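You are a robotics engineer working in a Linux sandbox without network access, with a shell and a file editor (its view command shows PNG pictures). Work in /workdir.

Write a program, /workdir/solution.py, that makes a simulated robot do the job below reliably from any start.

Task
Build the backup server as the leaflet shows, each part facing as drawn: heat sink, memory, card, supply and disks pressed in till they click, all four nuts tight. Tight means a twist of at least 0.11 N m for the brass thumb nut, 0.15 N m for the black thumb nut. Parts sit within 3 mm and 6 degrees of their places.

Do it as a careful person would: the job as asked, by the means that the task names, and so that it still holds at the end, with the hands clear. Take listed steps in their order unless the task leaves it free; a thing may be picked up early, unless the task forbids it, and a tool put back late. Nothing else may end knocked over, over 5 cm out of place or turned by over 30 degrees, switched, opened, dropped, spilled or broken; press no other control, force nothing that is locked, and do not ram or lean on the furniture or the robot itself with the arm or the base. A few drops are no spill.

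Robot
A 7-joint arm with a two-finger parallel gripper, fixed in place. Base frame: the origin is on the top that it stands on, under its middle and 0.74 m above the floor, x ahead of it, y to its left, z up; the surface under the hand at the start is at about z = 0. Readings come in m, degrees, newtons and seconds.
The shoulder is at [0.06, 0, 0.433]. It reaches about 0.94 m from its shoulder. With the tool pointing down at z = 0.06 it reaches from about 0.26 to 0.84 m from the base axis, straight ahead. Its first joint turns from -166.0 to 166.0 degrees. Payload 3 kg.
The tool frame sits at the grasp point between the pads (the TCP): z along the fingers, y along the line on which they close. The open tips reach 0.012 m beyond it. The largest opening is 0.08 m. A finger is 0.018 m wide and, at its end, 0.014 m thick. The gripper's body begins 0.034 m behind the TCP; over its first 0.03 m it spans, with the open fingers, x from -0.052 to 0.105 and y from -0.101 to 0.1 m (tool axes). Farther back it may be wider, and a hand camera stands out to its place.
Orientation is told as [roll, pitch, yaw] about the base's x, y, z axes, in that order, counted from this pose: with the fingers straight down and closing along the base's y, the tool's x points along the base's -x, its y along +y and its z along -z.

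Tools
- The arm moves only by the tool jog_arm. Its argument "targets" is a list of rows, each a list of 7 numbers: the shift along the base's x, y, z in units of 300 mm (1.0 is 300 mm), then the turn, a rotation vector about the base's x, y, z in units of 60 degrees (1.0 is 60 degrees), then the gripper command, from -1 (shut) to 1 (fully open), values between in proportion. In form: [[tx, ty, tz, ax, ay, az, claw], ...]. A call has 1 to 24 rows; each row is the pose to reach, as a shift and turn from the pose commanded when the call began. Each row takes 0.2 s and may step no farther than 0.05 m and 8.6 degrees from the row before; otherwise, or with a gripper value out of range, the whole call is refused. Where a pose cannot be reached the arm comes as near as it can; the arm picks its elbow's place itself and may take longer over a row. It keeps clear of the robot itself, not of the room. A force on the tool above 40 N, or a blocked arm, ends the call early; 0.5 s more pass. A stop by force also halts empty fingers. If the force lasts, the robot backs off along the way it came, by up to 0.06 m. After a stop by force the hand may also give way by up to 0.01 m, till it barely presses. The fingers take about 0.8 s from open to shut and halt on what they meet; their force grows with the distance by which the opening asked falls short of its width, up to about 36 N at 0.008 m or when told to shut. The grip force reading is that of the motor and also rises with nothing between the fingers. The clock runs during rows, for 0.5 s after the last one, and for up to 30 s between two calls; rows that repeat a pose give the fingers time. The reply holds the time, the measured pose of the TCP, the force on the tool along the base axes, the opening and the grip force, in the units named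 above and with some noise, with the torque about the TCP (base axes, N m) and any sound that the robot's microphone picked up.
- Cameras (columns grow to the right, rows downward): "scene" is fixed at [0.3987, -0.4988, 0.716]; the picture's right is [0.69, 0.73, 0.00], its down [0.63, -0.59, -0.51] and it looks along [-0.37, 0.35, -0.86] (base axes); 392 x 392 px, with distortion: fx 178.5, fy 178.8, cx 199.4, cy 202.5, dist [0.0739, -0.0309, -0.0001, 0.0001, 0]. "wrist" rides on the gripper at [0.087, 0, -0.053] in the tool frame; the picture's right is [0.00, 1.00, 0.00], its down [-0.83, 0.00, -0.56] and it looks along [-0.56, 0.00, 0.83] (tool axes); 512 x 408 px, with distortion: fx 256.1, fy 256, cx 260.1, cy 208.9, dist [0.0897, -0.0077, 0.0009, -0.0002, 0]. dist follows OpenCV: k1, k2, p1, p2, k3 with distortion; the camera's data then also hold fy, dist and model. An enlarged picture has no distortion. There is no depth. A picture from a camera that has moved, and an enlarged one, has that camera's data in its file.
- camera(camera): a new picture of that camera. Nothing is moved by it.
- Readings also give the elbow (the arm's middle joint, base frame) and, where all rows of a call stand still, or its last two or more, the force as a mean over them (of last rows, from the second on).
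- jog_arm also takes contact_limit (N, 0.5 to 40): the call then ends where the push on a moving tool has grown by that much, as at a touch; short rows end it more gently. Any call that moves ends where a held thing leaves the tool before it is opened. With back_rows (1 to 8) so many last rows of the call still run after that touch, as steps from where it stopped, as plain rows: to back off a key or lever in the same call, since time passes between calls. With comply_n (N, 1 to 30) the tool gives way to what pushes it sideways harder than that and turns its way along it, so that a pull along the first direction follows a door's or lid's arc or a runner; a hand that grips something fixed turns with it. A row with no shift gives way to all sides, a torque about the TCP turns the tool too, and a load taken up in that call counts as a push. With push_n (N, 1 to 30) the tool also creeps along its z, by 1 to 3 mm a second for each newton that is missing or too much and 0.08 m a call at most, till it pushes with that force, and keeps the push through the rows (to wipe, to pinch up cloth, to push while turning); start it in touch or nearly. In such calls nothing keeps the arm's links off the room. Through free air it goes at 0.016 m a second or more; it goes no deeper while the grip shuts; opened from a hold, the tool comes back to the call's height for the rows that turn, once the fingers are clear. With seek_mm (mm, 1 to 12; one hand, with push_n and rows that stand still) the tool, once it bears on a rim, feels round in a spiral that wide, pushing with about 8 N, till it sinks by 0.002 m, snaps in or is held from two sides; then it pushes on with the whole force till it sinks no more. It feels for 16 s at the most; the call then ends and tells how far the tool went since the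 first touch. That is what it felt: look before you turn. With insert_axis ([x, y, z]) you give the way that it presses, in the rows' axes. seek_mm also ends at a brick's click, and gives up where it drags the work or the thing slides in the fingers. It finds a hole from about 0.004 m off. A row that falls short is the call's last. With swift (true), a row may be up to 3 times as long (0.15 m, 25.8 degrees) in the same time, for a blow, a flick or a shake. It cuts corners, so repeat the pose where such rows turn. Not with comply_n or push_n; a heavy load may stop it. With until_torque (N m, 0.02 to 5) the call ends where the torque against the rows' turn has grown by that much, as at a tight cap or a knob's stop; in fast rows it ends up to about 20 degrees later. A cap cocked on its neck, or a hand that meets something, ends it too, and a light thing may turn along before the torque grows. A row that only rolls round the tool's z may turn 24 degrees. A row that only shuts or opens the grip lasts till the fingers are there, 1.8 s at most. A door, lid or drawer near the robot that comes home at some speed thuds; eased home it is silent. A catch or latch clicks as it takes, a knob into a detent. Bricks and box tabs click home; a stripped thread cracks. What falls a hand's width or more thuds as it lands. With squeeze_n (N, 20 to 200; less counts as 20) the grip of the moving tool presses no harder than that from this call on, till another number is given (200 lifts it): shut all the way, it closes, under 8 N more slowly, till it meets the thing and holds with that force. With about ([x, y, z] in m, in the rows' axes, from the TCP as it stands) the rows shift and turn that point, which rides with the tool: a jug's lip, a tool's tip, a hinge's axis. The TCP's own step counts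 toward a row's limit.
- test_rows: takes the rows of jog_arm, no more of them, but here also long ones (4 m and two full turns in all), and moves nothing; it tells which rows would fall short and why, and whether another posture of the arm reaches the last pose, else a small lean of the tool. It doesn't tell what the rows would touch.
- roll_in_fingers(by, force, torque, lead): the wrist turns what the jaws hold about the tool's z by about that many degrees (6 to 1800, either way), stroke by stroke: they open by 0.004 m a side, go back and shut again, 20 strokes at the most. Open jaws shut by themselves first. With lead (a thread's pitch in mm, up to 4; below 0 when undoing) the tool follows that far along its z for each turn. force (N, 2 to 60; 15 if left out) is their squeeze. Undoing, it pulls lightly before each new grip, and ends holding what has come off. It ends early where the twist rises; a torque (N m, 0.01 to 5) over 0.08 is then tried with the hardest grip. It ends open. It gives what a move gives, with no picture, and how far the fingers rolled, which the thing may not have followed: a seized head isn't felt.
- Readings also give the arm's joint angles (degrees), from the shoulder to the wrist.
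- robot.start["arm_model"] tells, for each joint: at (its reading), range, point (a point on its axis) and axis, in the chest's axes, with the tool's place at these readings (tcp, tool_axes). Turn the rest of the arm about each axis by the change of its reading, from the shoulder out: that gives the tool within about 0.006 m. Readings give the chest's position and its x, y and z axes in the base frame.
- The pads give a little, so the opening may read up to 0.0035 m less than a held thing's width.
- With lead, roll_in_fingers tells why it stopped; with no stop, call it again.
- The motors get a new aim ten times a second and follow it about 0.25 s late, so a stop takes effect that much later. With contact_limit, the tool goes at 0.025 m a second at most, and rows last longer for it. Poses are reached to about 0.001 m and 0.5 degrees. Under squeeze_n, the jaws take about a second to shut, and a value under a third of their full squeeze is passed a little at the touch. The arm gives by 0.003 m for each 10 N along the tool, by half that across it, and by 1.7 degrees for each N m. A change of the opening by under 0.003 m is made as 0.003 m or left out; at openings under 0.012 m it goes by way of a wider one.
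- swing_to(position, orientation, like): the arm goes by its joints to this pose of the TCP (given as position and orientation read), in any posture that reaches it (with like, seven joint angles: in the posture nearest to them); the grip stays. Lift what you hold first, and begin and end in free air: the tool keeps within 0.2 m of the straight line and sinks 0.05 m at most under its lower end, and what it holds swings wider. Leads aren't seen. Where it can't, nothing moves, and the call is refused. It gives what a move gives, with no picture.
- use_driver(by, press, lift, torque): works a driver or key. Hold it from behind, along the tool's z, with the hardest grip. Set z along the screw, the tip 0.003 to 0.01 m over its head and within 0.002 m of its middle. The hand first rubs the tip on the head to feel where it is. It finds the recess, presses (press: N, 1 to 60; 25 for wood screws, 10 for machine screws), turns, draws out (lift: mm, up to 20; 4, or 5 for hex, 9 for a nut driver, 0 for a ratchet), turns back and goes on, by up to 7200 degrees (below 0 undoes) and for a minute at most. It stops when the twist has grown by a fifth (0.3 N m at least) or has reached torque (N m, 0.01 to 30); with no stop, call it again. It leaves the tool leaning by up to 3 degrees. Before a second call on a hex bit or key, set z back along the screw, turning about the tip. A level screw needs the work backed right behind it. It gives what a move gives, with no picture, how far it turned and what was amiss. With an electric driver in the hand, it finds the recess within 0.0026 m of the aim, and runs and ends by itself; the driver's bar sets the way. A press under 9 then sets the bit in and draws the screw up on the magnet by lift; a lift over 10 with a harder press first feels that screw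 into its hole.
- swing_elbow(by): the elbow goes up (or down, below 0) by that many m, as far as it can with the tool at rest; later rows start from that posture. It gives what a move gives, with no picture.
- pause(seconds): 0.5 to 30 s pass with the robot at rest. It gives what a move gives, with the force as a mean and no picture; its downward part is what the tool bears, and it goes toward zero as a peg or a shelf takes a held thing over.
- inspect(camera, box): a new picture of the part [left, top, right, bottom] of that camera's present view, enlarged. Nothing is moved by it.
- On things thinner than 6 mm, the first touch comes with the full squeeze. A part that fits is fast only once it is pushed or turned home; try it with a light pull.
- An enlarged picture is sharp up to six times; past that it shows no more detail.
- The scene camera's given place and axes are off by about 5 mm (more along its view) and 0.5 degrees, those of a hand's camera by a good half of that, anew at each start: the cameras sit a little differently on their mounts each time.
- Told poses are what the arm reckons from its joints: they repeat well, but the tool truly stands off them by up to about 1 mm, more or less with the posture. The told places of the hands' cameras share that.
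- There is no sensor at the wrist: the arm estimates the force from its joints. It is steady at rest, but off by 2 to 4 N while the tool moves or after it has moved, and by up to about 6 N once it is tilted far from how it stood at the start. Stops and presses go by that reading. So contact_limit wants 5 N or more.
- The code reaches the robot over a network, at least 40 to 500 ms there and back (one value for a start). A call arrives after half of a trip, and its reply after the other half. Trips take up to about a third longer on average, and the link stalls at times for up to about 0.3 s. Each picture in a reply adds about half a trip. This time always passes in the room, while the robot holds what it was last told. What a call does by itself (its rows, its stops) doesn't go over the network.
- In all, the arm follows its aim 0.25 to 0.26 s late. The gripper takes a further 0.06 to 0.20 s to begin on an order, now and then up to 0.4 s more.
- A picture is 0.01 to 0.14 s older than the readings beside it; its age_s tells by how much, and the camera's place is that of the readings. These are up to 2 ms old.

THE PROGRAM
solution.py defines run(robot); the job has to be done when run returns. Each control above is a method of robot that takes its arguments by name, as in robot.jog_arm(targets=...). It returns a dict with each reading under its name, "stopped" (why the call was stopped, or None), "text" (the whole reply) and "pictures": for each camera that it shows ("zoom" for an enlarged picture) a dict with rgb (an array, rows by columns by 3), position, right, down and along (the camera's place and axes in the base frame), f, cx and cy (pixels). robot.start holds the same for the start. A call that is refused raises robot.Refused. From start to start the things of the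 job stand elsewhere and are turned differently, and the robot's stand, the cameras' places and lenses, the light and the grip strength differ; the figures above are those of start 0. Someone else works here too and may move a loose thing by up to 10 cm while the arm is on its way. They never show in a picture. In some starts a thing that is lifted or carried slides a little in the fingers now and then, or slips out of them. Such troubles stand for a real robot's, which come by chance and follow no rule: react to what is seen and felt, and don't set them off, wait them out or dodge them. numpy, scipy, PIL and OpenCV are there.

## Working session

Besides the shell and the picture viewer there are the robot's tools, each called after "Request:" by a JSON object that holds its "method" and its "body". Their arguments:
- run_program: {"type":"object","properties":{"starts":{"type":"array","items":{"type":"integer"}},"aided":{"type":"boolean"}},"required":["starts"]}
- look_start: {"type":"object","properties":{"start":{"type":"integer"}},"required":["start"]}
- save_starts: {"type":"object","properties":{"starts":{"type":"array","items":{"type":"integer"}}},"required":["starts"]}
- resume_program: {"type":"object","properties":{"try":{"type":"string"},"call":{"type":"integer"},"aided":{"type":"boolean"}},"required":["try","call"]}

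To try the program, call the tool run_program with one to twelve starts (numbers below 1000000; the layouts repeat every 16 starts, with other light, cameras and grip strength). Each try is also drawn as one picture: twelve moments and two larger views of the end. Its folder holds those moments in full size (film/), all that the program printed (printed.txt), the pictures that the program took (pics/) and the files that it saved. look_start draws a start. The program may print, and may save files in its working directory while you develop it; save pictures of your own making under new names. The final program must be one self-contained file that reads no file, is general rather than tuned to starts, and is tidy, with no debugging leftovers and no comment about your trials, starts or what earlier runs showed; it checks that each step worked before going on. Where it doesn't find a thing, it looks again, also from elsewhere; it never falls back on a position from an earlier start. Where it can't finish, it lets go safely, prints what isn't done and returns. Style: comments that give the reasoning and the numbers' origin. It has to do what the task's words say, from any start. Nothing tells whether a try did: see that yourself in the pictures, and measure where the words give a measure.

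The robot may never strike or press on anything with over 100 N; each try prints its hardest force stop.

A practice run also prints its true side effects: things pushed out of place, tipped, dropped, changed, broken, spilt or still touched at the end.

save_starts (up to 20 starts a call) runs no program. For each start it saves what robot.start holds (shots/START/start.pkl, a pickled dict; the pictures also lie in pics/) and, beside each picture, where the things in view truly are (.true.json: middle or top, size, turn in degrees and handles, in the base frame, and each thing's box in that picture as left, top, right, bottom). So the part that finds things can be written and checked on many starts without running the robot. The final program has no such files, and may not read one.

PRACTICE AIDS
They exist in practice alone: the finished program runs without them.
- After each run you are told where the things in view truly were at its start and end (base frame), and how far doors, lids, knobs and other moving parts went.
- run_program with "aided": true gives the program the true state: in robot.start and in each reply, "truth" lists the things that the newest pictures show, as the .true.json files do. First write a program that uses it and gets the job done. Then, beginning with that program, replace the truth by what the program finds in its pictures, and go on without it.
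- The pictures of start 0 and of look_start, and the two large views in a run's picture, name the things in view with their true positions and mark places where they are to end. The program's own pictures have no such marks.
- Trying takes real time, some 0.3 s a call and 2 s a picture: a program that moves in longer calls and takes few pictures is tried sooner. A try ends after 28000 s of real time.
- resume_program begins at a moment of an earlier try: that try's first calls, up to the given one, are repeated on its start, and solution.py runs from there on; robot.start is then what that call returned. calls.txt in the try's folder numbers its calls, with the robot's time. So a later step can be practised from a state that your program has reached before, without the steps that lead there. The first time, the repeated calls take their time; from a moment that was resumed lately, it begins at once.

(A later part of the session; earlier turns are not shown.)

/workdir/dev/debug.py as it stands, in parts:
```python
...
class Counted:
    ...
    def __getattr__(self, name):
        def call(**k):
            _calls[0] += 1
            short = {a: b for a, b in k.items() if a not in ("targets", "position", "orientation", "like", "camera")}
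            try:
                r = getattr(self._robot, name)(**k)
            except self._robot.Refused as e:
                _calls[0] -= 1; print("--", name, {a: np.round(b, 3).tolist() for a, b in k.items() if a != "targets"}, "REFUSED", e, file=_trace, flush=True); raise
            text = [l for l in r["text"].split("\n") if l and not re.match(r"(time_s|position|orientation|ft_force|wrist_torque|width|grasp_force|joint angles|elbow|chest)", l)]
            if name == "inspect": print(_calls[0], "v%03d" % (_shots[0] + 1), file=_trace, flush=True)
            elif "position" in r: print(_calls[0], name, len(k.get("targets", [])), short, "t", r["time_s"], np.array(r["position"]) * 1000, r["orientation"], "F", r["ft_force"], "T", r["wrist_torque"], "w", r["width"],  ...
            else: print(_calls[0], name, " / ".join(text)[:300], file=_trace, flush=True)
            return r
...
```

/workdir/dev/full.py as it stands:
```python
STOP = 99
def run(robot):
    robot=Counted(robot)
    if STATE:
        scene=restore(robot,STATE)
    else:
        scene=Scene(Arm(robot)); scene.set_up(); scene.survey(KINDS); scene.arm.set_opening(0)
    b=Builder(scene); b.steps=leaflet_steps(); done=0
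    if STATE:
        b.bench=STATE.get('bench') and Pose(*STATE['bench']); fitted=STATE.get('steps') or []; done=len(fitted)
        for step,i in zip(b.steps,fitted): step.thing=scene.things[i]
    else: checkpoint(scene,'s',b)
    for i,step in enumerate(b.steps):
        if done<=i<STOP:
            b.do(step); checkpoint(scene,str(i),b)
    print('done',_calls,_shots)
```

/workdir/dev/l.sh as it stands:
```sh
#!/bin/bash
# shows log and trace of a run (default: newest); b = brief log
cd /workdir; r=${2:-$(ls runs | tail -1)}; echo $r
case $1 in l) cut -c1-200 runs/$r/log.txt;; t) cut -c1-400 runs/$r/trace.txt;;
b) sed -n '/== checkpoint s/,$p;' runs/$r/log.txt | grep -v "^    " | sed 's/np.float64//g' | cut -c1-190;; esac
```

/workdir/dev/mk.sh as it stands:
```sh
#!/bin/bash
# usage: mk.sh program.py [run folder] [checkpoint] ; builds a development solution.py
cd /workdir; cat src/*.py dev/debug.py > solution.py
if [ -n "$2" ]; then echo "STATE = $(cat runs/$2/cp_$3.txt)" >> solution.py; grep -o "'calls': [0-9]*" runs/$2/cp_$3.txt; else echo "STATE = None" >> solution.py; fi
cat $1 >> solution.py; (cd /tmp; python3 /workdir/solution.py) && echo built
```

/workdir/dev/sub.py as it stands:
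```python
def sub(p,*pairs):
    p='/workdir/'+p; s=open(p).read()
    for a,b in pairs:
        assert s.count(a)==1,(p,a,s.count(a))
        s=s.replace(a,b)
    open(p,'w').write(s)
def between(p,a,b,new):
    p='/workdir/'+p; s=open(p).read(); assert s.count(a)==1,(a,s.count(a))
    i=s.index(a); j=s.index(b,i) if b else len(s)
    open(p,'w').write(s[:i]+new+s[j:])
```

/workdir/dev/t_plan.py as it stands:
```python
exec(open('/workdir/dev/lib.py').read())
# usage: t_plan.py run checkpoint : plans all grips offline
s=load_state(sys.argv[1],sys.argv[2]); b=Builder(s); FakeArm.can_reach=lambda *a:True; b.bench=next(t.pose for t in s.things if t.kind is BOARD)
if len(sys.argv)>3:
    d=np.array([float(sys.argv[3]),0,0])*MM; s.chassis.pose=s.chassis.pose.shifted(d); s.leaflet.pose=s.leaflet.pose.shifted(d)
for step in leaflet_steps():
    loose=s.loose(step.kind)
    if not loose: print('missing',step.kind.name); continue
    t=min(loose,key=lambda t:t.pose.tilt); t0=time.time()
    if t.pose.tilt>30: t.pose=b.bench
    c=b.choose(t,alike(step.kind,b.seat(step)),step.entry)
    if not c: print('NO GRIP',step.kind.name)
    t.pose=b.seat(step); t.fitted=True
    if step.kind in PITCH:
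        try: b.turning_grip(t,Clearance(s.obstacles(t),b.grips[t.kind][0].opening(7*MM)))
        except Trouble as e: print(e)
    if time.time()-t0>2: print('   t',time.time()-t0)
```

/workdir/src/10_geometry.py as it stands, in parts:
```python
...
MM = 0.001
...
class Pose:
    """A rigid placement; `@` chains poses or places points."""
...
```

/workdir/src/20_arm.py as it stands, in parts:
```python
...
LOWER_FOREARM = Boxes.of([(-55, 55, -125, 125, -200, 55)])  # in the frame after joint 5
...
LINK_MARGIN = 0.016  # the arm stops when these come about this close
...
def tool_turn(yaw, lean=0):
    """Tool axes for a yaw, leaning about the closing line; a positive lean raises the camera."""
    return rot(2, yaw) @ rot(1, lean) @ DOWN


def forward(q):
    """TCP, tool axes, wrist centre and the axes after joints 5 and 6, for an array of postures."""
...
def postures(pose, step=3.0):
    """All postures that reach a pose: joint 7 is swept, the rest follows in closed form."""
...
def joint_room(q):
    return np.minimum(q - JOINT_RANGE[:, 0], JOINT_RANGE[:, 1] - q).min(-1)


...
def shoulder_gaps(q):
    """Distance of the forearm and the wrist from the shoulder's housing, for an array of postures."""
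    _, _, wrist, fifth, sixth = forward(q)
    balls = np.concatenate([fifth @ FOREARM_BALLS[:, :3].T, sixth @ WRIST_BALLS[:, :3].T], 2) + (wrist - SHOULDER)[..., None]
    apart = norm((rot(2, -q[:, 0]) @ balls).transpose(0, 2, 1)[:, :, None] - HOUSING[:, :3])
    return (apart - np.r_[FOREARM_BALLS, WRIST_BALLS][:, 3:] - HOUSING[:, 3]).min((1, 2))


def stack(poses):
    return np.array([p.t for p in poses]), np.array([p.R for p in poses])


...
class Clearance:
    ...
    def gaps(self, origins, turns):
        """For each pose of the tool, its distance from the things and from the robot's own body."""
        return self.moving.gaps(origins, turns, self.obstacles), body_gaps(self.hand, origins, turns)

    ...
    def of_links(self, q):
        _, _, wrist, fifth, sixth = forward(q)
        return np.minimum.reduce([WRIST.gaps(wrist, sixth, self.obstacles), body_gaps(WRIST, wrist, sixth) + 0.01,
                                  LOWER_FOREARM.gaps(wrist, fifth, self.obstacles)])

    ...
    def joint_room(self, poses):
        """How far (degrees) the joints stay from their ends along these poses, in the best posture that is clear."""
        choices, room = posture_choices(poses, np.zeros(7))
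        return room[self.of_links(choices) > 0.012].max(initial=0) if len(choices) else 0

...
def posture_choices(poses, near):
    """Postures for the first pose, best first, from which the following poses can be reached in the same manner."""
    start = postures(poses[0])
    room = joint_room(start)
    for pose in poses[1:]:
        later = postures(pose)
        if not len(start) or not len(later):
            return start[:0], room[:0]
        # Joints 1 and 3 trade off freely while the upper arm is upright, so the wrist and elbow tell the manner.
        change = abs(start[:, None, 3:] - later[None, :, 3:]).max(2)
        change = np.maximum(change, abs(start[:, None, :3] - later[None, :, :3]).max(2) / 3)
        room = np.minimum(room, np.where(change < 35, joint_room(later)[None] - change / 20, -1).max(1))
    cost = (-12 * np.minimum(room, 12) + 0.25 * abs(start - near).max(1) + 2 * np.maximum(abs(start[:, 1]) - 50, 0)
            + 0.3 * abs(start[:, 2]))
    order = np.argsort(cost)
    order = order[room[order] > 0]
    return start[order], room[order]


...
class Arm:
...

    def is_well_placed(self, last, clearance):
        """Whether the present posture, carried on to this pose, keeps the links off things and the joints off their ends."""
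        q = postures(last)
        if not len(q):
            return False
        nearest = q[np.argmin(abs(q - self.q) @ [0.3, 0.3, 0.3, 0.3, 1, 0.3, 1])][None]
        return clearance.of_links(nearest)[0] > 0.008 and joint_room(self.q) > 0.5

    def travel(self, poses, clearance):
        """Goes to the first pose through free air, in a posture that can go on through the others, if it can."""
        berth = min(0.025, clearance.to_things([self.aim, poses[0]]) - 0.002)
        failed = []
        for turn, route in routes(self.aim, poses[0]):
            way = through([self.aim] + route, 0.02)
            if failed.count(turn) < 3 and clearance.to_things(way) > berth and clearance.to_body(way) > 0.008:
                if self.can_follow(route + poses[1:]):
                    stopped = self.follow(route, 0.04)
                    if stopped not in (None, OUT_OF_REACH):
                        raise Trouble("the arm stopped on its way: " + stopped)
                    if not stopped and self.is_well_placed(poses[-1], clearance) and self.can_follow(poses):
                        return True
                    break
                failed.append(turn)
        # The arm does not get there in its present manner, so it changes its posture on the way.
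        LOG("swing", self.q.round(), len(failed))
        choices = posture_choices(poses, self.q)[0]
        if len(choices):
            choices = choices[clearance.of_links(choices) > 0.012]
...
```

```bash
cd /workdir && export OPENBLAS_NUM_THREADS=1 && cat > /tmp/a.py <<'EOF'
exec(open('/workdir/dev/lib.py').read())
for z,yaw in ((0.165,104.6),(0.14,104.6),(0.178,0)):
    q=postures(Pose([0.2093,-0.122,z],tool_turn(yaw,0))); g=shoulder_gaps(q)/MM; o=np.lexsort((q[:,6],q[:,1]>0))
    print(z,yaw,len(q))
    for k in o[::max(1,len(o)//22)]: print('  ',q[k].round(),round(g[k]),round(joint_room(q[k])), (forward(q[k])[2]*1000).round())
EOF
python3 /tmp/a.py; ls runs/030_start3/film
```

```text
0.165 104.6 71
   [-158.  -15.   98.  173. -108.  -15.  -56.] -44 1 [ 151. -188.  372.]
   [ 162.   -9.  150.  162. -156.  -11.    4.] 79 2 [ 237. -205.  372.]
   [ 156.   -9.  158.  162. -163.  -11.   13.] 86 1 [ 250. -200.  372.]
   [ 121.   -9. -151.  162.  157.  -11.   67.] 80 7 [ 296. -135.  372.]
   [ 115.   -9. -143.  163.  151.  -11.   76.] 73 11 [ 297. -121.  372.]
   [ 109.   -9. -134.  165.  144.  -11.   85.] 65 9 [ 296. -107.  372.]
   [ 102.  -10. -126.  166.  137.  -11.   94.] 57 8 [293. -94. 372.]
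   [  96.  -10. -118.  168.  130.  -12.  103.] 50 6 [287. -81. 372.]
   [  90.  -11. -110.  169.  122.  -12.  112.] 43 5 [280. -70. 372.]
   [  22.   15.  -82.  173. -108.  -15.  -56.] -44 1 [ 151. -188.  372.]
   [  16.   12.  -76.  171. -116.  -13.  -47.] -26 3 [ 162. -196.  372.]
   [  10.   11.  -68.  169. -124.  -12.  -38.] -7 5 [ 174. -203.  372.]
   [   4.   10.  -61.  167. -131.  -12.  -29.] 13 7 [ 187. -207.  372.]
   [  -2.    9.  -53.  166. -138.  -11.  -20.] 35 8 [ 201. -210.  372.]
   [  -8.    9.  -44.  164. -145.  -11.  -11.] 57 10 [ 215. -210.  372.]
   [ -14.    9.  -36.  163. -152.  -11.   -2.] 74 11 [ 228. -208.  372.]
   [ -20.    9.  -27.  162. -159.  -11.    7.] 82 5 [ 242. -204.  372.]
   [-55.   9.  23. 162. 162. -11.  61.] 85 2 [ 295. -144.  372.]
   [-61.   9.  32. 163. 155. -11.  70.] 78 9 [ 297. -130.  372.]
   [-67.   9.  40. 164. 148. -11.  79.] 70 10 [ 297. -116.  372.]
   [-73.   9.  49. 165. 142. -11.  88.] 62 9 [ 295. -103.  372.]
   [-80.  10.  57. 166. 135. -11.  97.] 55 8 [291. -90. 372.]
   [-86.  10.  65. 168. 127. -12. 106.] 48 6 [285. -77. 372.]
   [-92.  11.  72. 170. 120. -13. 115.] 41 4 [277. -66. 372.]
0.14 104.6 48
   [  84.  -10. -151.  173. -110.    5.  -62.] 19 1 [ 145. -182.  347.]
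   [ -96.   10.   29.  173. -110.    5.  -62.] 19 1 [ 145. -182.  347.]
   [ -75.    9.   11.  172. -113.    2.  -56.] 32 2 [ 151. -188.  347.]
   [ -62.   10.   -1.  170. -118.   -0.  -50.] 45 4 [ 158. -194.  347.]
   [ -53.   10.   -8.  169. -122.   -2.  -44.] 51 5 [ 166. -199.  347.]
   [ -48.   11.  -12.  168. -126.   -3.  -38.] 55 6 [ 174. -203.  347.]
   [ -45.   11.  -14.  167. -131.   -4.  -32.] 63 7 [ 183. -206.  347.]
   [ -42.   12.  -14.  165. -135.   -4.  -26.] 72 9 [ 192. -208.  347.]
   [ -41.   12.  -14.  164. -140.   -5.  -20.] 82 10 [ 201. -210.  347.]
   [ -40.   13.  -14.  164. -144.   -5.  -14.] 90 10 [ 210. -210.  347.]
   [ -39.   13.  -13.  163. -148.   -5.   -8.] 90 11 [ 219. -209.  347.]
   [ -39.   13.  -11.  162. -153.   -6.   -2.] 90 11 [ 228. -208.  347.]
   [ -39.   14.  -10.  161. -157.   -6.    4.] 90 7 [ 237. -205.  347.]
   [ -39.   14.   -8.  161. -161.   -6.   10.] 90 3 [ 246. -202.  347.]
   [-40.  14.   8. 161. 162.  -6.  61.] 90 2 [ 295. -144.  347.]
   [-40.  14.   9. 161. 158.  -6.  67.] 90 6 [ 296. -135.  347.]
   [-39.  13.  11. 162. 154.  -6.  73.] 90 10 [ 297. -126.  347.]
   [-39.  13.  12. 162. 149.  -5.  79.] 90 12 [ 297. -116.  347.]
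   [-39.  13.  14. 163. 145.  -5.  85.] 90 11 [ 296. -107.  347.]
   [-38.  12.  14. 164. 140.  -5.  91.] 90 10 [294. -98. 347.]
   [-36.  12.  15. 165. 136.  -4.  97.] 90 9 [291. -90. 347.]
   [-34.  12.  14. 166. 132.  -4. 103.] 90 8 [287. -81. 347.]
   [-31.  11.  13. 167. 127.  -3. 109.] 90 7 [283. -73. 347.]
   [-27.  10.   9. 169. 123.  -2. 115.] 90 4 [277. -66. 347.]
0.178 0 83
   [ 107.   -6. -138.  162.  161.  -14. -194.] 61 3 [ 295. -143.  385.]
   [  97.   -7. -127.  163.  155.  -14. -185.] 50 9 [ 297. -130.  385.]
   [  89.   -8. -116.  164.  148.  -14. -176.] 41 10 [ 297. -116.  385.]
   [  83.  -10. -108.  166.  141.  -15. -167.] 34 8 [ 295. -102.  385.]
   [  78.  -11. -101.  167.  134.  -15. -158.] 29 7 [291. -89. 385.]
   [  73.  -13.  -95.  169.  126.  -17. -149.] 26 5 [285. -77. 385.]
   [  70.  -17.  -90.  171.  118.  -19. -140.] 24 3 [277. -65. 385.]
   [  68.  -22.  -88.  173.  109.  -23. -131.] 22 1 [267. -56. 385.]
   [-147.  -20.   88.  172. -112.  -22.   55.] -30 2 [ 159. -194.  385.]
   [-149.  -16.   91.  170. -121.  -18.   64.] -12 4 [ 171. -201.  385.]
   [-153.  -13.   96.  168. -128.  -16.   73.] 5 6 [ 184. -206.  385.]
   [-157.  -11.  102.  167. -136.  -15.   82.] 21 7 [ 197. -209.  385.]
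   [-163.   -9.  110.  165. -143.  -15.   91.] 36 1 [ 211. -210.  385.]
   [ -80.    7.   50.  163.  157.  -14. -188.] 53 7 [ 296. -134.  385.]
   [ -88.    8.   60.  164.  150.  -14. -179.] 44 10 [ 297. -120.  385.]
   [ -95.    9.   69.  165.  143.  -14. -170.] 36 9 [ 296. -107.  385.]
   [-101.   11.   77.  167.  136.  -15. -161.] 31 7 [293. -93. 385.]
   [-105.   13.   83.  168.  129.  -16. -152.] 27 6 [287. -81. 385.]
   [-109.   15.   88.  170.  121.  -18. -143.] 24 4 [280. -69. 385.]
   [-112.   20.   91.  172.  112.  -21. -134.] 23 2 [270. -59. 385.]
   [  34.   22.  -92.  173. -109.  -23.   52.] -37 1 [ 155. -191.  385.]
   [  32.   17.  -90.  171. -118.  -19.   61.] -18 3 [ 167. -199.  385.]
   [  28.   14.  -86.  169. -126.  -17.   70.] -1 5 [ 179. -205.  385.]
   [  24.   11.  -80.  167. -133.  -16.   79.] 15 7 [ 193. -208.  385.]
   [  19.   10.  -73.  166. -140.  -15.   88.] 32 8 [ 206. -210.  385.]
   [  13.    8.  -64.  164. -147.  -14.   97.] 40 10 [ 220. -209.  385.]
   [   5.    7.  -54.  163. -154.  -14.  106.] 49 10 [ 234. -207.  385.]
   [  -4.    7.  -42.  162. -161.  -14.  115.] 61 3 [ 246. -202.  385.]
00_0s.png
01_53s.png
02_101s.png
03_171s.png
04_270s.png
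05_424s.png
06_590s.png
07_773s.png
08_957s.png
09_1179s.png
10_1452s.png
11_1761s.png
```

```bash
cd /workdir && export OPENBLAS_NUM_THREADS=1 && cat > /tmp/e.py <<'EOF'
exec(open('/workdir/dev/sub.py').read())
sub('src/20_arm.py',
("""def stack(poses):""","""def leeway(q):
    \"\"\"How far (degrees) postures are from the joints' ends, or from the shoulder's housing at 3 mm a degree.\"\"\"
    return np.minimum(joint_room(q), (shoulder_gaps(q) - LINK_MARGIN) / 0.003) if len(q) else np.zeros(0)


def stack(poses):"""),
("""                                  LOWER_FOREARM.gaps(wrist, fifth, self.obstacles)])""",
"""                                  LOWER_FOREARM.gaps(wrist, fifth, self.obstacles), shoulder_gaps(q) - LINK_MARGIN])"""),
("""    room = joint_room(start)
""","""    room = leeway(start)
"""),
("""np.where(change < 35, joint_room(later)[None] - change / 20, -1)""","""np.where(change < 35, leeway(later)[None] - change / 20, -1)"""),
("""self.is_well_placed(poses[-1], clearance)""","""self.is_well_placed(poses, clearance)"""))
between('src/20_arm.py',"    def is_well_placed","    def travel",'''    def is_well_placed(self, poses, clearance):
        """Whether the present posture, carried on through these poses, keeps the links off things and off each other."""
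        q = self.q[None]
        for options in map(postures, poses):
            if not len(options):
                return False
            q = options[np.argmin(abs(options - q) @ [0.3, 0.3, 0.3, 0.3, 1, 0.3, 1])][None]
            if shoulder_gaps(q)[0] < min(0.04, shoulder_gaps(options).max() - 0.015):
                return False
        return clearance.of_links(q)[0] > 0.008 and joint_room(self.q) > 0.5

''')
sub('dev/debug.py',("""("q %s" % np.round(r["joint angles"]).astype(int) if name == "swing_to" else "")""","""("q %s" % np.round(r["joint angles"]).astype(int))"""))
EOF
python3 /tmp/e.py
time python3 dev/t_plan.py 027_start9 s 2>&1 | cut -c1-150 | head -50; dev/mk.sh dev/full.py 030_start3 17
```

```text
choose mainboard 5.48 cost 0.20 width 22.00 lean 0 yaw -178 20
choose brass thumb nut 2.15 cost 2.14 width 17.50 lean 40 yaw -13 4560
turning 0.92 cost 2.01 lean -32 yaw -178 room 18
   t 44.34472107887268
choose brass thumb nut 5.96 cost 0.00 width 17.50 lean 0 yaw 32 48
turning 2.74 cost 0.00 lean 0 yaw 2 room 42.00
   t 2.6927616596221924
choose processor 3.14 cost 1.36 width 33.80 lean -8 yaw -178 700
choose processor 2.90 cost 1.72 width 33.80 lean -16 yaw -178 740
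   t 2.944244861602783
choose heat sink 3.66 cost 1.40 width 46.00 lean -24 yaw -178 736
   t 3.513930559158325
choose memory module 5.80 cost 0.00 width 68.00 lean 0 yaw -178 4
choose memory module 6.00 cost 0.00 width 68.00 lean 0 yaw 2 4
choose card 5.80 cost 0.00 width 13.80 lean 0 yaw -178 5
choose power supply 5.90 cost 0.00 width 43.30 lean 0 yaw -88 4
choose fan 4.93 cost 0.87 width 15.00 lean -4 yaw -178 54
choose fan 4.70 cost 1.20 width 50.00 lean -12 yaw 92 90
choose blue disk 5.91 cost 0.00 width 29.40 lean 0 yaw 2 4
choose orange disk 5.80 cost 0.20 width 69.70 lean 0 yaw 2 8
choose blue disk 5.80 cost 0.20 width 69.70 lean 0 yaw 2 8
choose blue disk 5.80 cost 0.20 width 69.70 lean 0 yaw 2 8
choose orange disk 5.37 cost 0.20 width 69.70 lean 0 yaw -178 20
choose blue disk 6.00 cost 0.00 width 29.40 lean 0 yaw 2 4
choose clamp bar 4.33 cost 0.45 width 16.00 lean 0 yaw 2 132
choose black thumb nut 4.98 cost 1.00 width 22.50 lean 12 yaw 2 480
turning 2.21 cost 1.00 lean -12 yaw 137 room 50
   t 18.954959630966187
choose black thumb nut 6.00 cost 0.00 width 22.50 lean 0 yaw 2 48
turning 2.48 cost 0.00 lean 0 yaw 2 room 29.40
   t 5.3786280155181885
'calls': 1002
built
real	1m25.492s
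user	1m24.472s
sys	0m0.786s
```

Request:
{"method": "resume_program", "body": {"try": "030_start3", "call": 1002}}

```text
start 3: the program crashed; ended at 1785 s after 101 calls; force stops 0; side effects: none; picture: runs/031_start3/film.png
truly, at the start (base frame, m): server chassis middle [0.298, -0.046, 0.065], turned -90.0 degrees; mainboard middle [0.353, 0.343, 0.02], turned -89.0 degrees; processor middle [0.197, 0.369, 0.019], turned -89.0 degrees; cooling fan middle [0.275, -0.255, 0.033], turned -90.0 degrees; cooling fan middle [0.275, -0.31, 0.033], turned -90.0 degrees; clamp bar middle [0.325, -0.468, 0.013], turned -90.0 degrees; brass thumb nut middle [0.195, 0.234, 0.019], turned -89.0 degrees; brass thumb nut middle [0.197, 0.184, 0.019], turned -89.0 degrees; heat sink middle [0.199, 0.299, 0.024], turned -89.0 degrees; memory module middle [0.401, 0.204, 0.023], turned -89.0 degrees; memory module middle [0.351, 0.203, 0.023], turned -89.0 degrees; network card middle [0.286, 0.201, 0.031], turned -89.0 degrees; power supply middle [0.187, -0.298, 0.028], turned -90.0 degrees; hard disk middle [0.391, -0.275, 0.068], turned -90.0 degrees; hard disk middle [0.345, -0.275, 0.068], turned -90.0 degrees; hard disk middle [0.437, -0.275, 0.068], turned -90.0 degrees
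truly, at the end (base frame, m): server chassis middle [0.298, -0.044, 0.065], turned -91.0 degrees; mainboard middle [0.266, 0.038, 0.026], turned -90.0 degrees; cooling fan middle [0.249, -0.056, 0.033], turned 89.0 degrees; cooling fan middle [0.349, -0.057, 0.033], turned -91.0 degrees; clamp bar middle [0.299, -0.12, 0.114], turned -91.0 degrees; brass thumb nut middle [0.308, -0.016, 0.029], turned -136.0 degrees; brass thumb nut middle [0.216, 0.092, 0.029], turned -129.0 degrees; heat sink middle [0.235, 0.006, 0.04], turned -90.0 degrees; memory module middle [0.294, 0.054, 0.033], turned -90.0 degrees; memory module middle [0.317, 0.054, 0.033], turned -90.0 degrees; network card middle [0.262, 0.09, 0.041], turned -90.0 degrees; power supply middle [0.373, 0.04, 0.028], turned -90.0 degrees; hard disk middle [0.311, -0.145, 0.068], turned -90.0 degrees; hard disk middle [0.259, -0.144, 0.068], turned -90.0 degrees; hard disk middle [0.233, -0.144, 0.068], turned -90.0 degrees; hard disk middle [0.363, -0.145, 0.068], turned -90.0 degrees
black thumb nut: the arm stopped on its way: out of reach
black thumb nut: found no clear way to [ 0.209 -0.119  0.197]
black thumb nut: found no clear way to [ 0.209 -0.119  0.197]
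black thumb nut: found no clear way to [ 0.209 -0.119  0.197]
black thumb nut: found no clear way to [ 0.209 -0.119  0.197]
Traceback (most recent call last):
  File "solution.py", line 1911, in run
    b.do(step); checkpoint(scene,str(i),b)
    ~~~~^^^^^^
  File "solution.py", line 1838, in do
    raise Trouble("gave up on the " + step.kind.name)
<run_path>.Trouble: gave up on the black thumb nut
```

```bash
cd /workdir; dev/l.sh l | cut -c1-170 | head -40; dev/l.sh t | sed -n '/^1018 /,$p' | sed 's/ F \[.*\] w / w /; s/ \/ stops so far.*N//; s/mean force: [^/]*\///' | cut -c1-250 | head -70
```

```text
031_start3
choose black thumb nut 5.40 cost 0.00 width 22.50 lean 0 yaw -1 144
  examine v126 black thumb nut [0.76, 0.77, 0.75, 0.3, 0.74, 0.31] [  74.92 -367.98   -0.02] 1 0.00
pick black thumb nut off plan [ 1.06 -0.71 -0.12] [-0.03 -0.01 -0.19]
    settle [0.32 0.24 0.18] [-0.22 -0.01 -0.38]
  gripped 21.00 [-0.12 -0.23 -0.08]
swing [ -14.   44.  -55.  149.   87.   35. -148.] 6
  load v127 0.74 0.74 [-0.56 -0.06  0.27] [-0.15  0.27 -0.11]
  base v128 0.61 [-0.19  0.52 -0.42] [-0.17 -0.14 -0.09]
    settle [-0.01 -0.67  0.1 ] [ 0.22 -0.06  0.08]
    settle [-0.41  0.53  0.2 ] [ 0.22 -0.06  0.08]
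    settle [-0.41  0.53  0.2 ] [ 0.22 -0.06  0.08]
    settle [-0.41  0.53  0.2 ] [ 0.22 -0.06  0.08]
    settle [ 0.49 -0.27  0.2 ] [ 0.22 -0.06  0.08]
    settle [ 0.39 -0.27  0.2 ] [ 0.22 -0.06  0.08]
  lowered [-0.59  0.27  6.7 ] [-0.1  0.5  0.7]
TROUBLE 1043 the arm stopped on its way: out of reach
choose black thumb nut 4.95 cost 0.87 width 22.50 lean 4 yaw -1 336
swing [-103.   12.   80.  163.  144.  -23. -168.] 0
  examine v129 black thumb nut [0.68, 0.68, 0.0, 0.0, 0.0, 0.0] [ 208.91 -119.28  124.8 ] -1 0.70
pick black thumb nut off plan [0.77 0.08 0.05] [-0.56  0.01  0.03]
    settle [-0.02 -0.26  0.03] [-0.24  0.07 -0.2 ]
  gripped 21.00 [ 0.54 -0.2   0.11]
  load v130 0.70 0.71 [-1.12  0.41 -0.05] [ 0.45  1.65 -0.26]
  base v131 0.61 [-0.19  0.66  0.02] [-0.05 -0.09 -0.03]
    settle [-0.39  0.11 -0.32] [-0.02  0.11 -0.19]
  lowered [-0.45  0.13  7.02] [-1.5  0.8  1.9]
  seated v132 0.71 [ 0.09 -0.21  0.53] [-0.43  0.12  0.07]
turning 2.46 cost 0.00 lean 0 yaw 134 room 35.00
TROUBLE 1079 found no clear way to [ 0.209 -0.119  0.197]
turning 2.46 cost 0.00 lean 0 yaw 134 room 35.00
TROUBLE 1087 found no clear way to [ 0.209 -0.119  0.197]
turning 2.46 cost 0.00 lean 0 yaw 134 room 35.00
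TROUBLE 1095 found no clear way to [ 0.209 -0.119  0.197]
turning 2.46 cost 0.00 lean 0 yaw 134 room 35.00
TROUBLE 1103 found no clear way to [ 0.209 -0.119  0.197]
1018 test_rows would fall short: row 7, 8, 9, 10, 11, 12, 13 (row 7: joint 4 at its end (1 is at the shoulder); short by 0.012 m and 0.0 degrees; another posture of the arm reaches the last pose)
1019 test_rows would fall short: row 6, 7, 8, 9, 10, 11, 12, 13 (row 6: the arm would meet the robot's body; short by 0.017 m and 149.0 degrees; another posture of the arm reaches the last pose)
1020 test_rows would fall short: row 8, 9, 10, 11, 12, 13 (row 8: joint 4 at its end (1 is at the shoulder); short by 0.008 m and 0.0 degrees; another posture of the arm reaches the last pose)
1021 test_rows would fall short: row 6, 7, 8, 9, 10, 11, 12, 13 (row 6: the arm would meet the robot's body; short by 0.008 m and 66.0 degrees; another posture of the arm reaches the last pose)
1022 swing_to 0 {} t 1697.5 [ 264.7 -414.7  214.3] [-21.6, -18.1, 20.5] w 0.021 42.5 q [  15   33  -74  147  102   40 -160] | stops so far: 1, the hardest at 40 N
1023 swing_to 0 {} t 1698.4 [ 280.  -414.1  223.2] [-23.5, -19.6, 22.5] w 0.021 42.0 q [  17   32  -76  147  104   41 -161] | stops so far: 1, the hardest at 40 N
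1024 swing_to 0 {} t 1700.8 [ 168.2 -408.8  170.7] [-20.3, -11.2, 9.3] w 0.021 42.0 q [ -12   24  -53  148  110   23 -173] | stops so far: 1, the hardest at 40 N
1025 swing_to 0 {} t 1702.3 [  84.6 -382.6  172.1] [-18.0, -2.6, -0.5] w 0.021 42.2 q [ -39   16  -33  150  114    5 -182] | stops so far: 1, the hardest at 40 N
1026 swing_to 0 {} t 1704.1 [   9.8 -348.5  215.7] [-16.3, 8.3, -8.3] w 0.021 41.6 q [ -75    7   -3  152  122  -15 -196] | stops so far: 1, the hardest at 40 N
1027 swing_to 0 {} t 1705.5 [ -51.8 -305.1  271.5] [-13.8, 19.8, -14.3] w 0.021 42.0 q [ -80    0   -4  153  128  -30 -207] | stops so far: 1, the hardest at 40 N
1028 swing_to 0 {} t 1707.2 [ 112.1 -254.1  215.6] [-7.9, 9.3, -5.9] w 0.021 41.9 q [ -81    5   24  156  143  -24 -197] | stops so far: 1, the hardest at 40 N
1029 swing_to 0 {} t 1709.0 [ 225.  -132.5  185.3] [0.4, 0.2, -0.7] w 0.021 42.2 q [ -89   10   60  160  152  -17 -182] | stops so far: 1, the hardest at 40 N
1030 test_rows every row is in reach
1031 jog_arm 4 {} t 1710.5 [ 209.6 -120.   165.2] [0.3, 0.2, -0.7] w 0.021 42.3 q [ -75   10   50  165  142  -12 -166] | roll: [310.0, -80.0]
1032 v127
1033 v128
1034 jog_arm 3 {} t 1712.3 [ 209.1 -118.9  156.3] [0.2, -0.2, -0.7] w 0.021 41.7 q [ -63   10   41  166  135   -9 -157] | roll: [110.0, -30.0]
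1035 jog_arm 2 {} t 1713.3 [ 209.5 -120.1  156.2] [0.2, -0.2, -0.7] w 0.021 42.3 q [ -64   10   42  166  135   -9 -157] | roll: [110.0, -30.0]
1036 jog_arm 2 {} t 1714.3 [ 209.5 -120.1  156.2] [0.2, -0.2, -0.7] w 0.021 41.7 q [ -64   10   42  166  135   -9 -157] | roll: [110.0, -30.0]
1037 jog_arm 2 {} t 1715.3 [ 209.5 -120.1  156.2] [0.2, -0.2, -0.7] w 0.021 42.2 q [ -64   10   42  166  135   -9 -157] | roll: [110.0, -30.0]
1038 jog_arm 2 {} t 1716.3 [ 208.6 -119.3  156.2] [0.2, -0.2, -0.7] w 0.021 42.0 q [ -64   10   42  167  135   -9 -157] | roll: [110.0, -30.0]
1039 jog_arm 2 {} t 1717.3 [ 208.7 -119.3  156.2] [0.2, -0.2, -0.7] w 0.021 41.6 q [ -64   10   42  167  135   -9 -157] | roll: [110.0, -30.0]
1040 jog_arm 11 {'contact_limit': 7} t 1719.3 [ 208.5 -119.3  146.4] [0.2, -0.2, -0.7] w 0.021 42.3 q [ -44   10   24  167  130   -5 -150] | roll: [20.0, -30.0] / stopped in row 7: the force on the tool changed by as much as was asked; the commanded 
1041 jog_arm 2 {} t 1720.5 [ 208.5 -119.4  146.4] [0.2, -0.2, -0.7] w 0.027 0.0 q [ -44   10   25  167  130   -5 -150] |  roll: [20.0, -30.0]
1042 jog_arm 5 {} t 1722.1 [ 208.9 -119.3  167.1] [0.5, -0.4, -0.6] w 0.027 0.0 q [ -80    9   56  165  142  -12 -167] | roll: [310.0, -80.0]
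1043 jog_arm 3 {} t 1723.1 [ 209.2 -119.5  192.6] [0.4, -0.4, -0.6] w 0.027 0.1 q [-114    8   84  164  155  -17 -186] | out of reach, approached as far as the arm can: row 2 (row 2: the arm would meet the robot's body; short by 0.004 m and 0.0 degre
1044 test_rows every row is in reach
1045 jog_arm 4 {} t 1724.8 [ 223.8 -131.9  192.9] [0.5, -0.4, -0.6] w 0.027 0.0 q [-105   10   76  161  150  -19 -180] | roll: [310.0, -70.0]
1046 test_rows every row is in reach
1047 jog_arm 2 {} t 1728.3 [ 224.3 -132.2  192.8] [0.5, -0.4, -0.6] w 0.031 0.1 q [-105   10   76  161  149  -19 -179] |  roll: [310.0, -70.0]
1048 test_rows every row is in reach
1049 jog_arm 11 {} t 1731.4 [ 212. -119.  197.] [0.0, 4.2, -0.9] w 0.031 0.0 q [-103   12   80  163  144  -23 -168] |  roll: [310.0, -70.0]
1050 swing_to 0 {} t 1732.4 [ 212.2 -118.5  196.7] [-0.1, 4.2, -0.8] w 0.031 0.0 q [ -96    9   71  162  151  -22 -177] | stops so far: 1, the hardest at 40 N
1051 test_rows every row is in reach
1052 jog_arm 3 {} t 1733.7 [ 212.2 -118.6  196.6] [0.0, 4.2, -0.8] w 0.031 0.1 q [ -97    9   71  162  151  -22 -177] |  roll: [310.0, -70.0]
1053 v129
1054 jog_arm 5 {} t 1735.7 [ 210.8 -118.5  166.7] [-0.5, 4.0, -0.5] w 0.031 0.0 q [ -74   13   55  165  132  -16 -153] | roll: [310.0, -90.0]
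1055 jog_arm 6 {'contact_limit': 7} t 1737.5 [ 209.9 -118.8  146.8] [-0.5, 4.0, -0.5] w 0.031 0.0 q [ -56   13   40  168  118  -12 -134] | roll: [120.0, -30.0]
1056 jog_arm 2 {} t 1739.1 [ 209.9 -119.2  146.9] [-0.6, 4.0, -0.5] w 0.021 42.3 q [ -56   14   40  168  118  -12 -134] |  roll: [120.0, -30.0]
1057 jog_arm 6 {} t 1740.9 [ 209.8 -119.2  171.3] [-0.5, 4.0, -0.5] w 0.021 42.5 q [ -79   12   58  165  135  -17 -156] | roll: [310.0, -80.0]
1058 test_rows every row is in reach
1059 jog_arm 3 {} t 1742.4 [ 209.7 -119.2  191.9] [-0.6, 4.0, -0.5] w 0.021 41.9 q [ -95    9   71  163  148  -20 -172] |  roll: [310.0, -70.0]
1060 test_rows every row is in reach
1061 jog_arm 11 {} t 1745.5 [ 210.1 -119.3  184.8] [0.1, 4.2, -0.4] w 0.021 41.9 q [ -90   11   66  163  143  -20 -168] | roll: [310.0, -70.0]
1062 test_rows every row is in reach
1063 jog_arm 3 {} t 1746.8 [ 210.3 -119.9  164.9] [0.1, 4.2, -0.4] w 0.021 42.4 q [ -76   14   55  165  132  -17 -153] | roll: [310.0, -80.0]
1064 v130
1065 v131
1066 jog_arm 2 {} t 1748.4 [ 210.3 -119.3  157.3] [-0.3, 2.1, 0.0] w 0.021 42.3 q [ -68   12   50  167  126  -12 -145] | roll: [310.0, -90.0]
1067 jog_arm 11 {'contact_limit': 7} t 1750.3 [ 209.5 -119.1  147.3] [-0.2, 2.2, 0.0] w 0.021 41.7 q [ -52   11   36  169  117   -8 -133] | roll: [110.0, -30.0] / stopped in row 7: the force on the tool changed by as much as was asked; the commanded 
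1068 jog_arm 2 {} t 1751.5 [ 210.3 -119.6  147. ] [-0.3, 2.2, 0.0] w 0.028 0.0 q [ -52   11   36  169  117   -8 -133] |  roll: [110.0, -30.0]
1069 jog_arm 5 {} t 1753.1 [ 211.  -118.8  167.7] [-0.3, 2.2, 0.0] w 0.028 0.0 q [ -79   11   59  166  133  -15 -154] | roll: [310.0, -90.0]
1070 jog_arm 3 {} t 1754.3 [ 212.3 -118.4  197.2] [-0.3, 2.2, 0.0] w 0.028 0.2 q [-107    8   81  163  152  -20 -179] | roll: [310.0, -70.0]
1071 v132
1072 test_rows every row is in reach
1073 jog_arm 3 {} t 1756.1 [ 212.4 -118.5  197.2] [-0.3, 2.1, 0.0] w 0.028 0.2 q [-107    8   81  163  152  -20 -179] |  roll: [310.0, -70.0]
1074 test_rows every row is in reach
1075 test_rows every row is in reach
1076 test_rows every row is in reach
1077 test_rows would fall short: row 1 (row 1: the arm would meet the robot's body; short by 0.021 m and 31.0 degrees; another posture of the arm reaches the last pose)
1078 test_rows would fall short: row 1 (row 1: the arm would meet the robot's body; short by 0.021 m and 32.0 degrees; another posture of the arm reaches the last pose)
1079 jog_arm 2 {} t 1760.9 [ 212.4 -118.5  197.2] [-0.3, 2.1, 0.0] w 0.028 0.1 q [-107    8   81  163  152  -20 -179] |  roll: [310.0, -70.0]
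1080 test_rows every row is in reach
1081 jog_arm 3 {} t 1764.3 [ 212.4 -118.4  197.2] [-0.3, 2.1, 0.0] w 0.028 0.1 q [-107    8   81  163  152  -20 -179] |  roll: [310.0, -70.0]
1082 test_rows every row is in reach
1083 test_rows every row is in reach
1084 test_rows every row is in reach
1085 test_rows would fall short: row 1 (row 1: the arm would meet the robot's body; short by 0.021 m and 31.0 degrees; another posture of the arm reaches the last pose)
1086 test_rows would fall short: row 1 (row 1: the arm would meet the robot's body; short by 0.021 m and 32.0 degrees; another posture of the arm reaches the last pose)
1087 jog_arm 2 {} t 1769.1 [ 212.4 -118.5  197.2] [-0.3, 2.1, 0.0] w 0.028 0.1 q [-107    8   81  163  152  -20 -179] |  roll: [310.0, -70.0]
```

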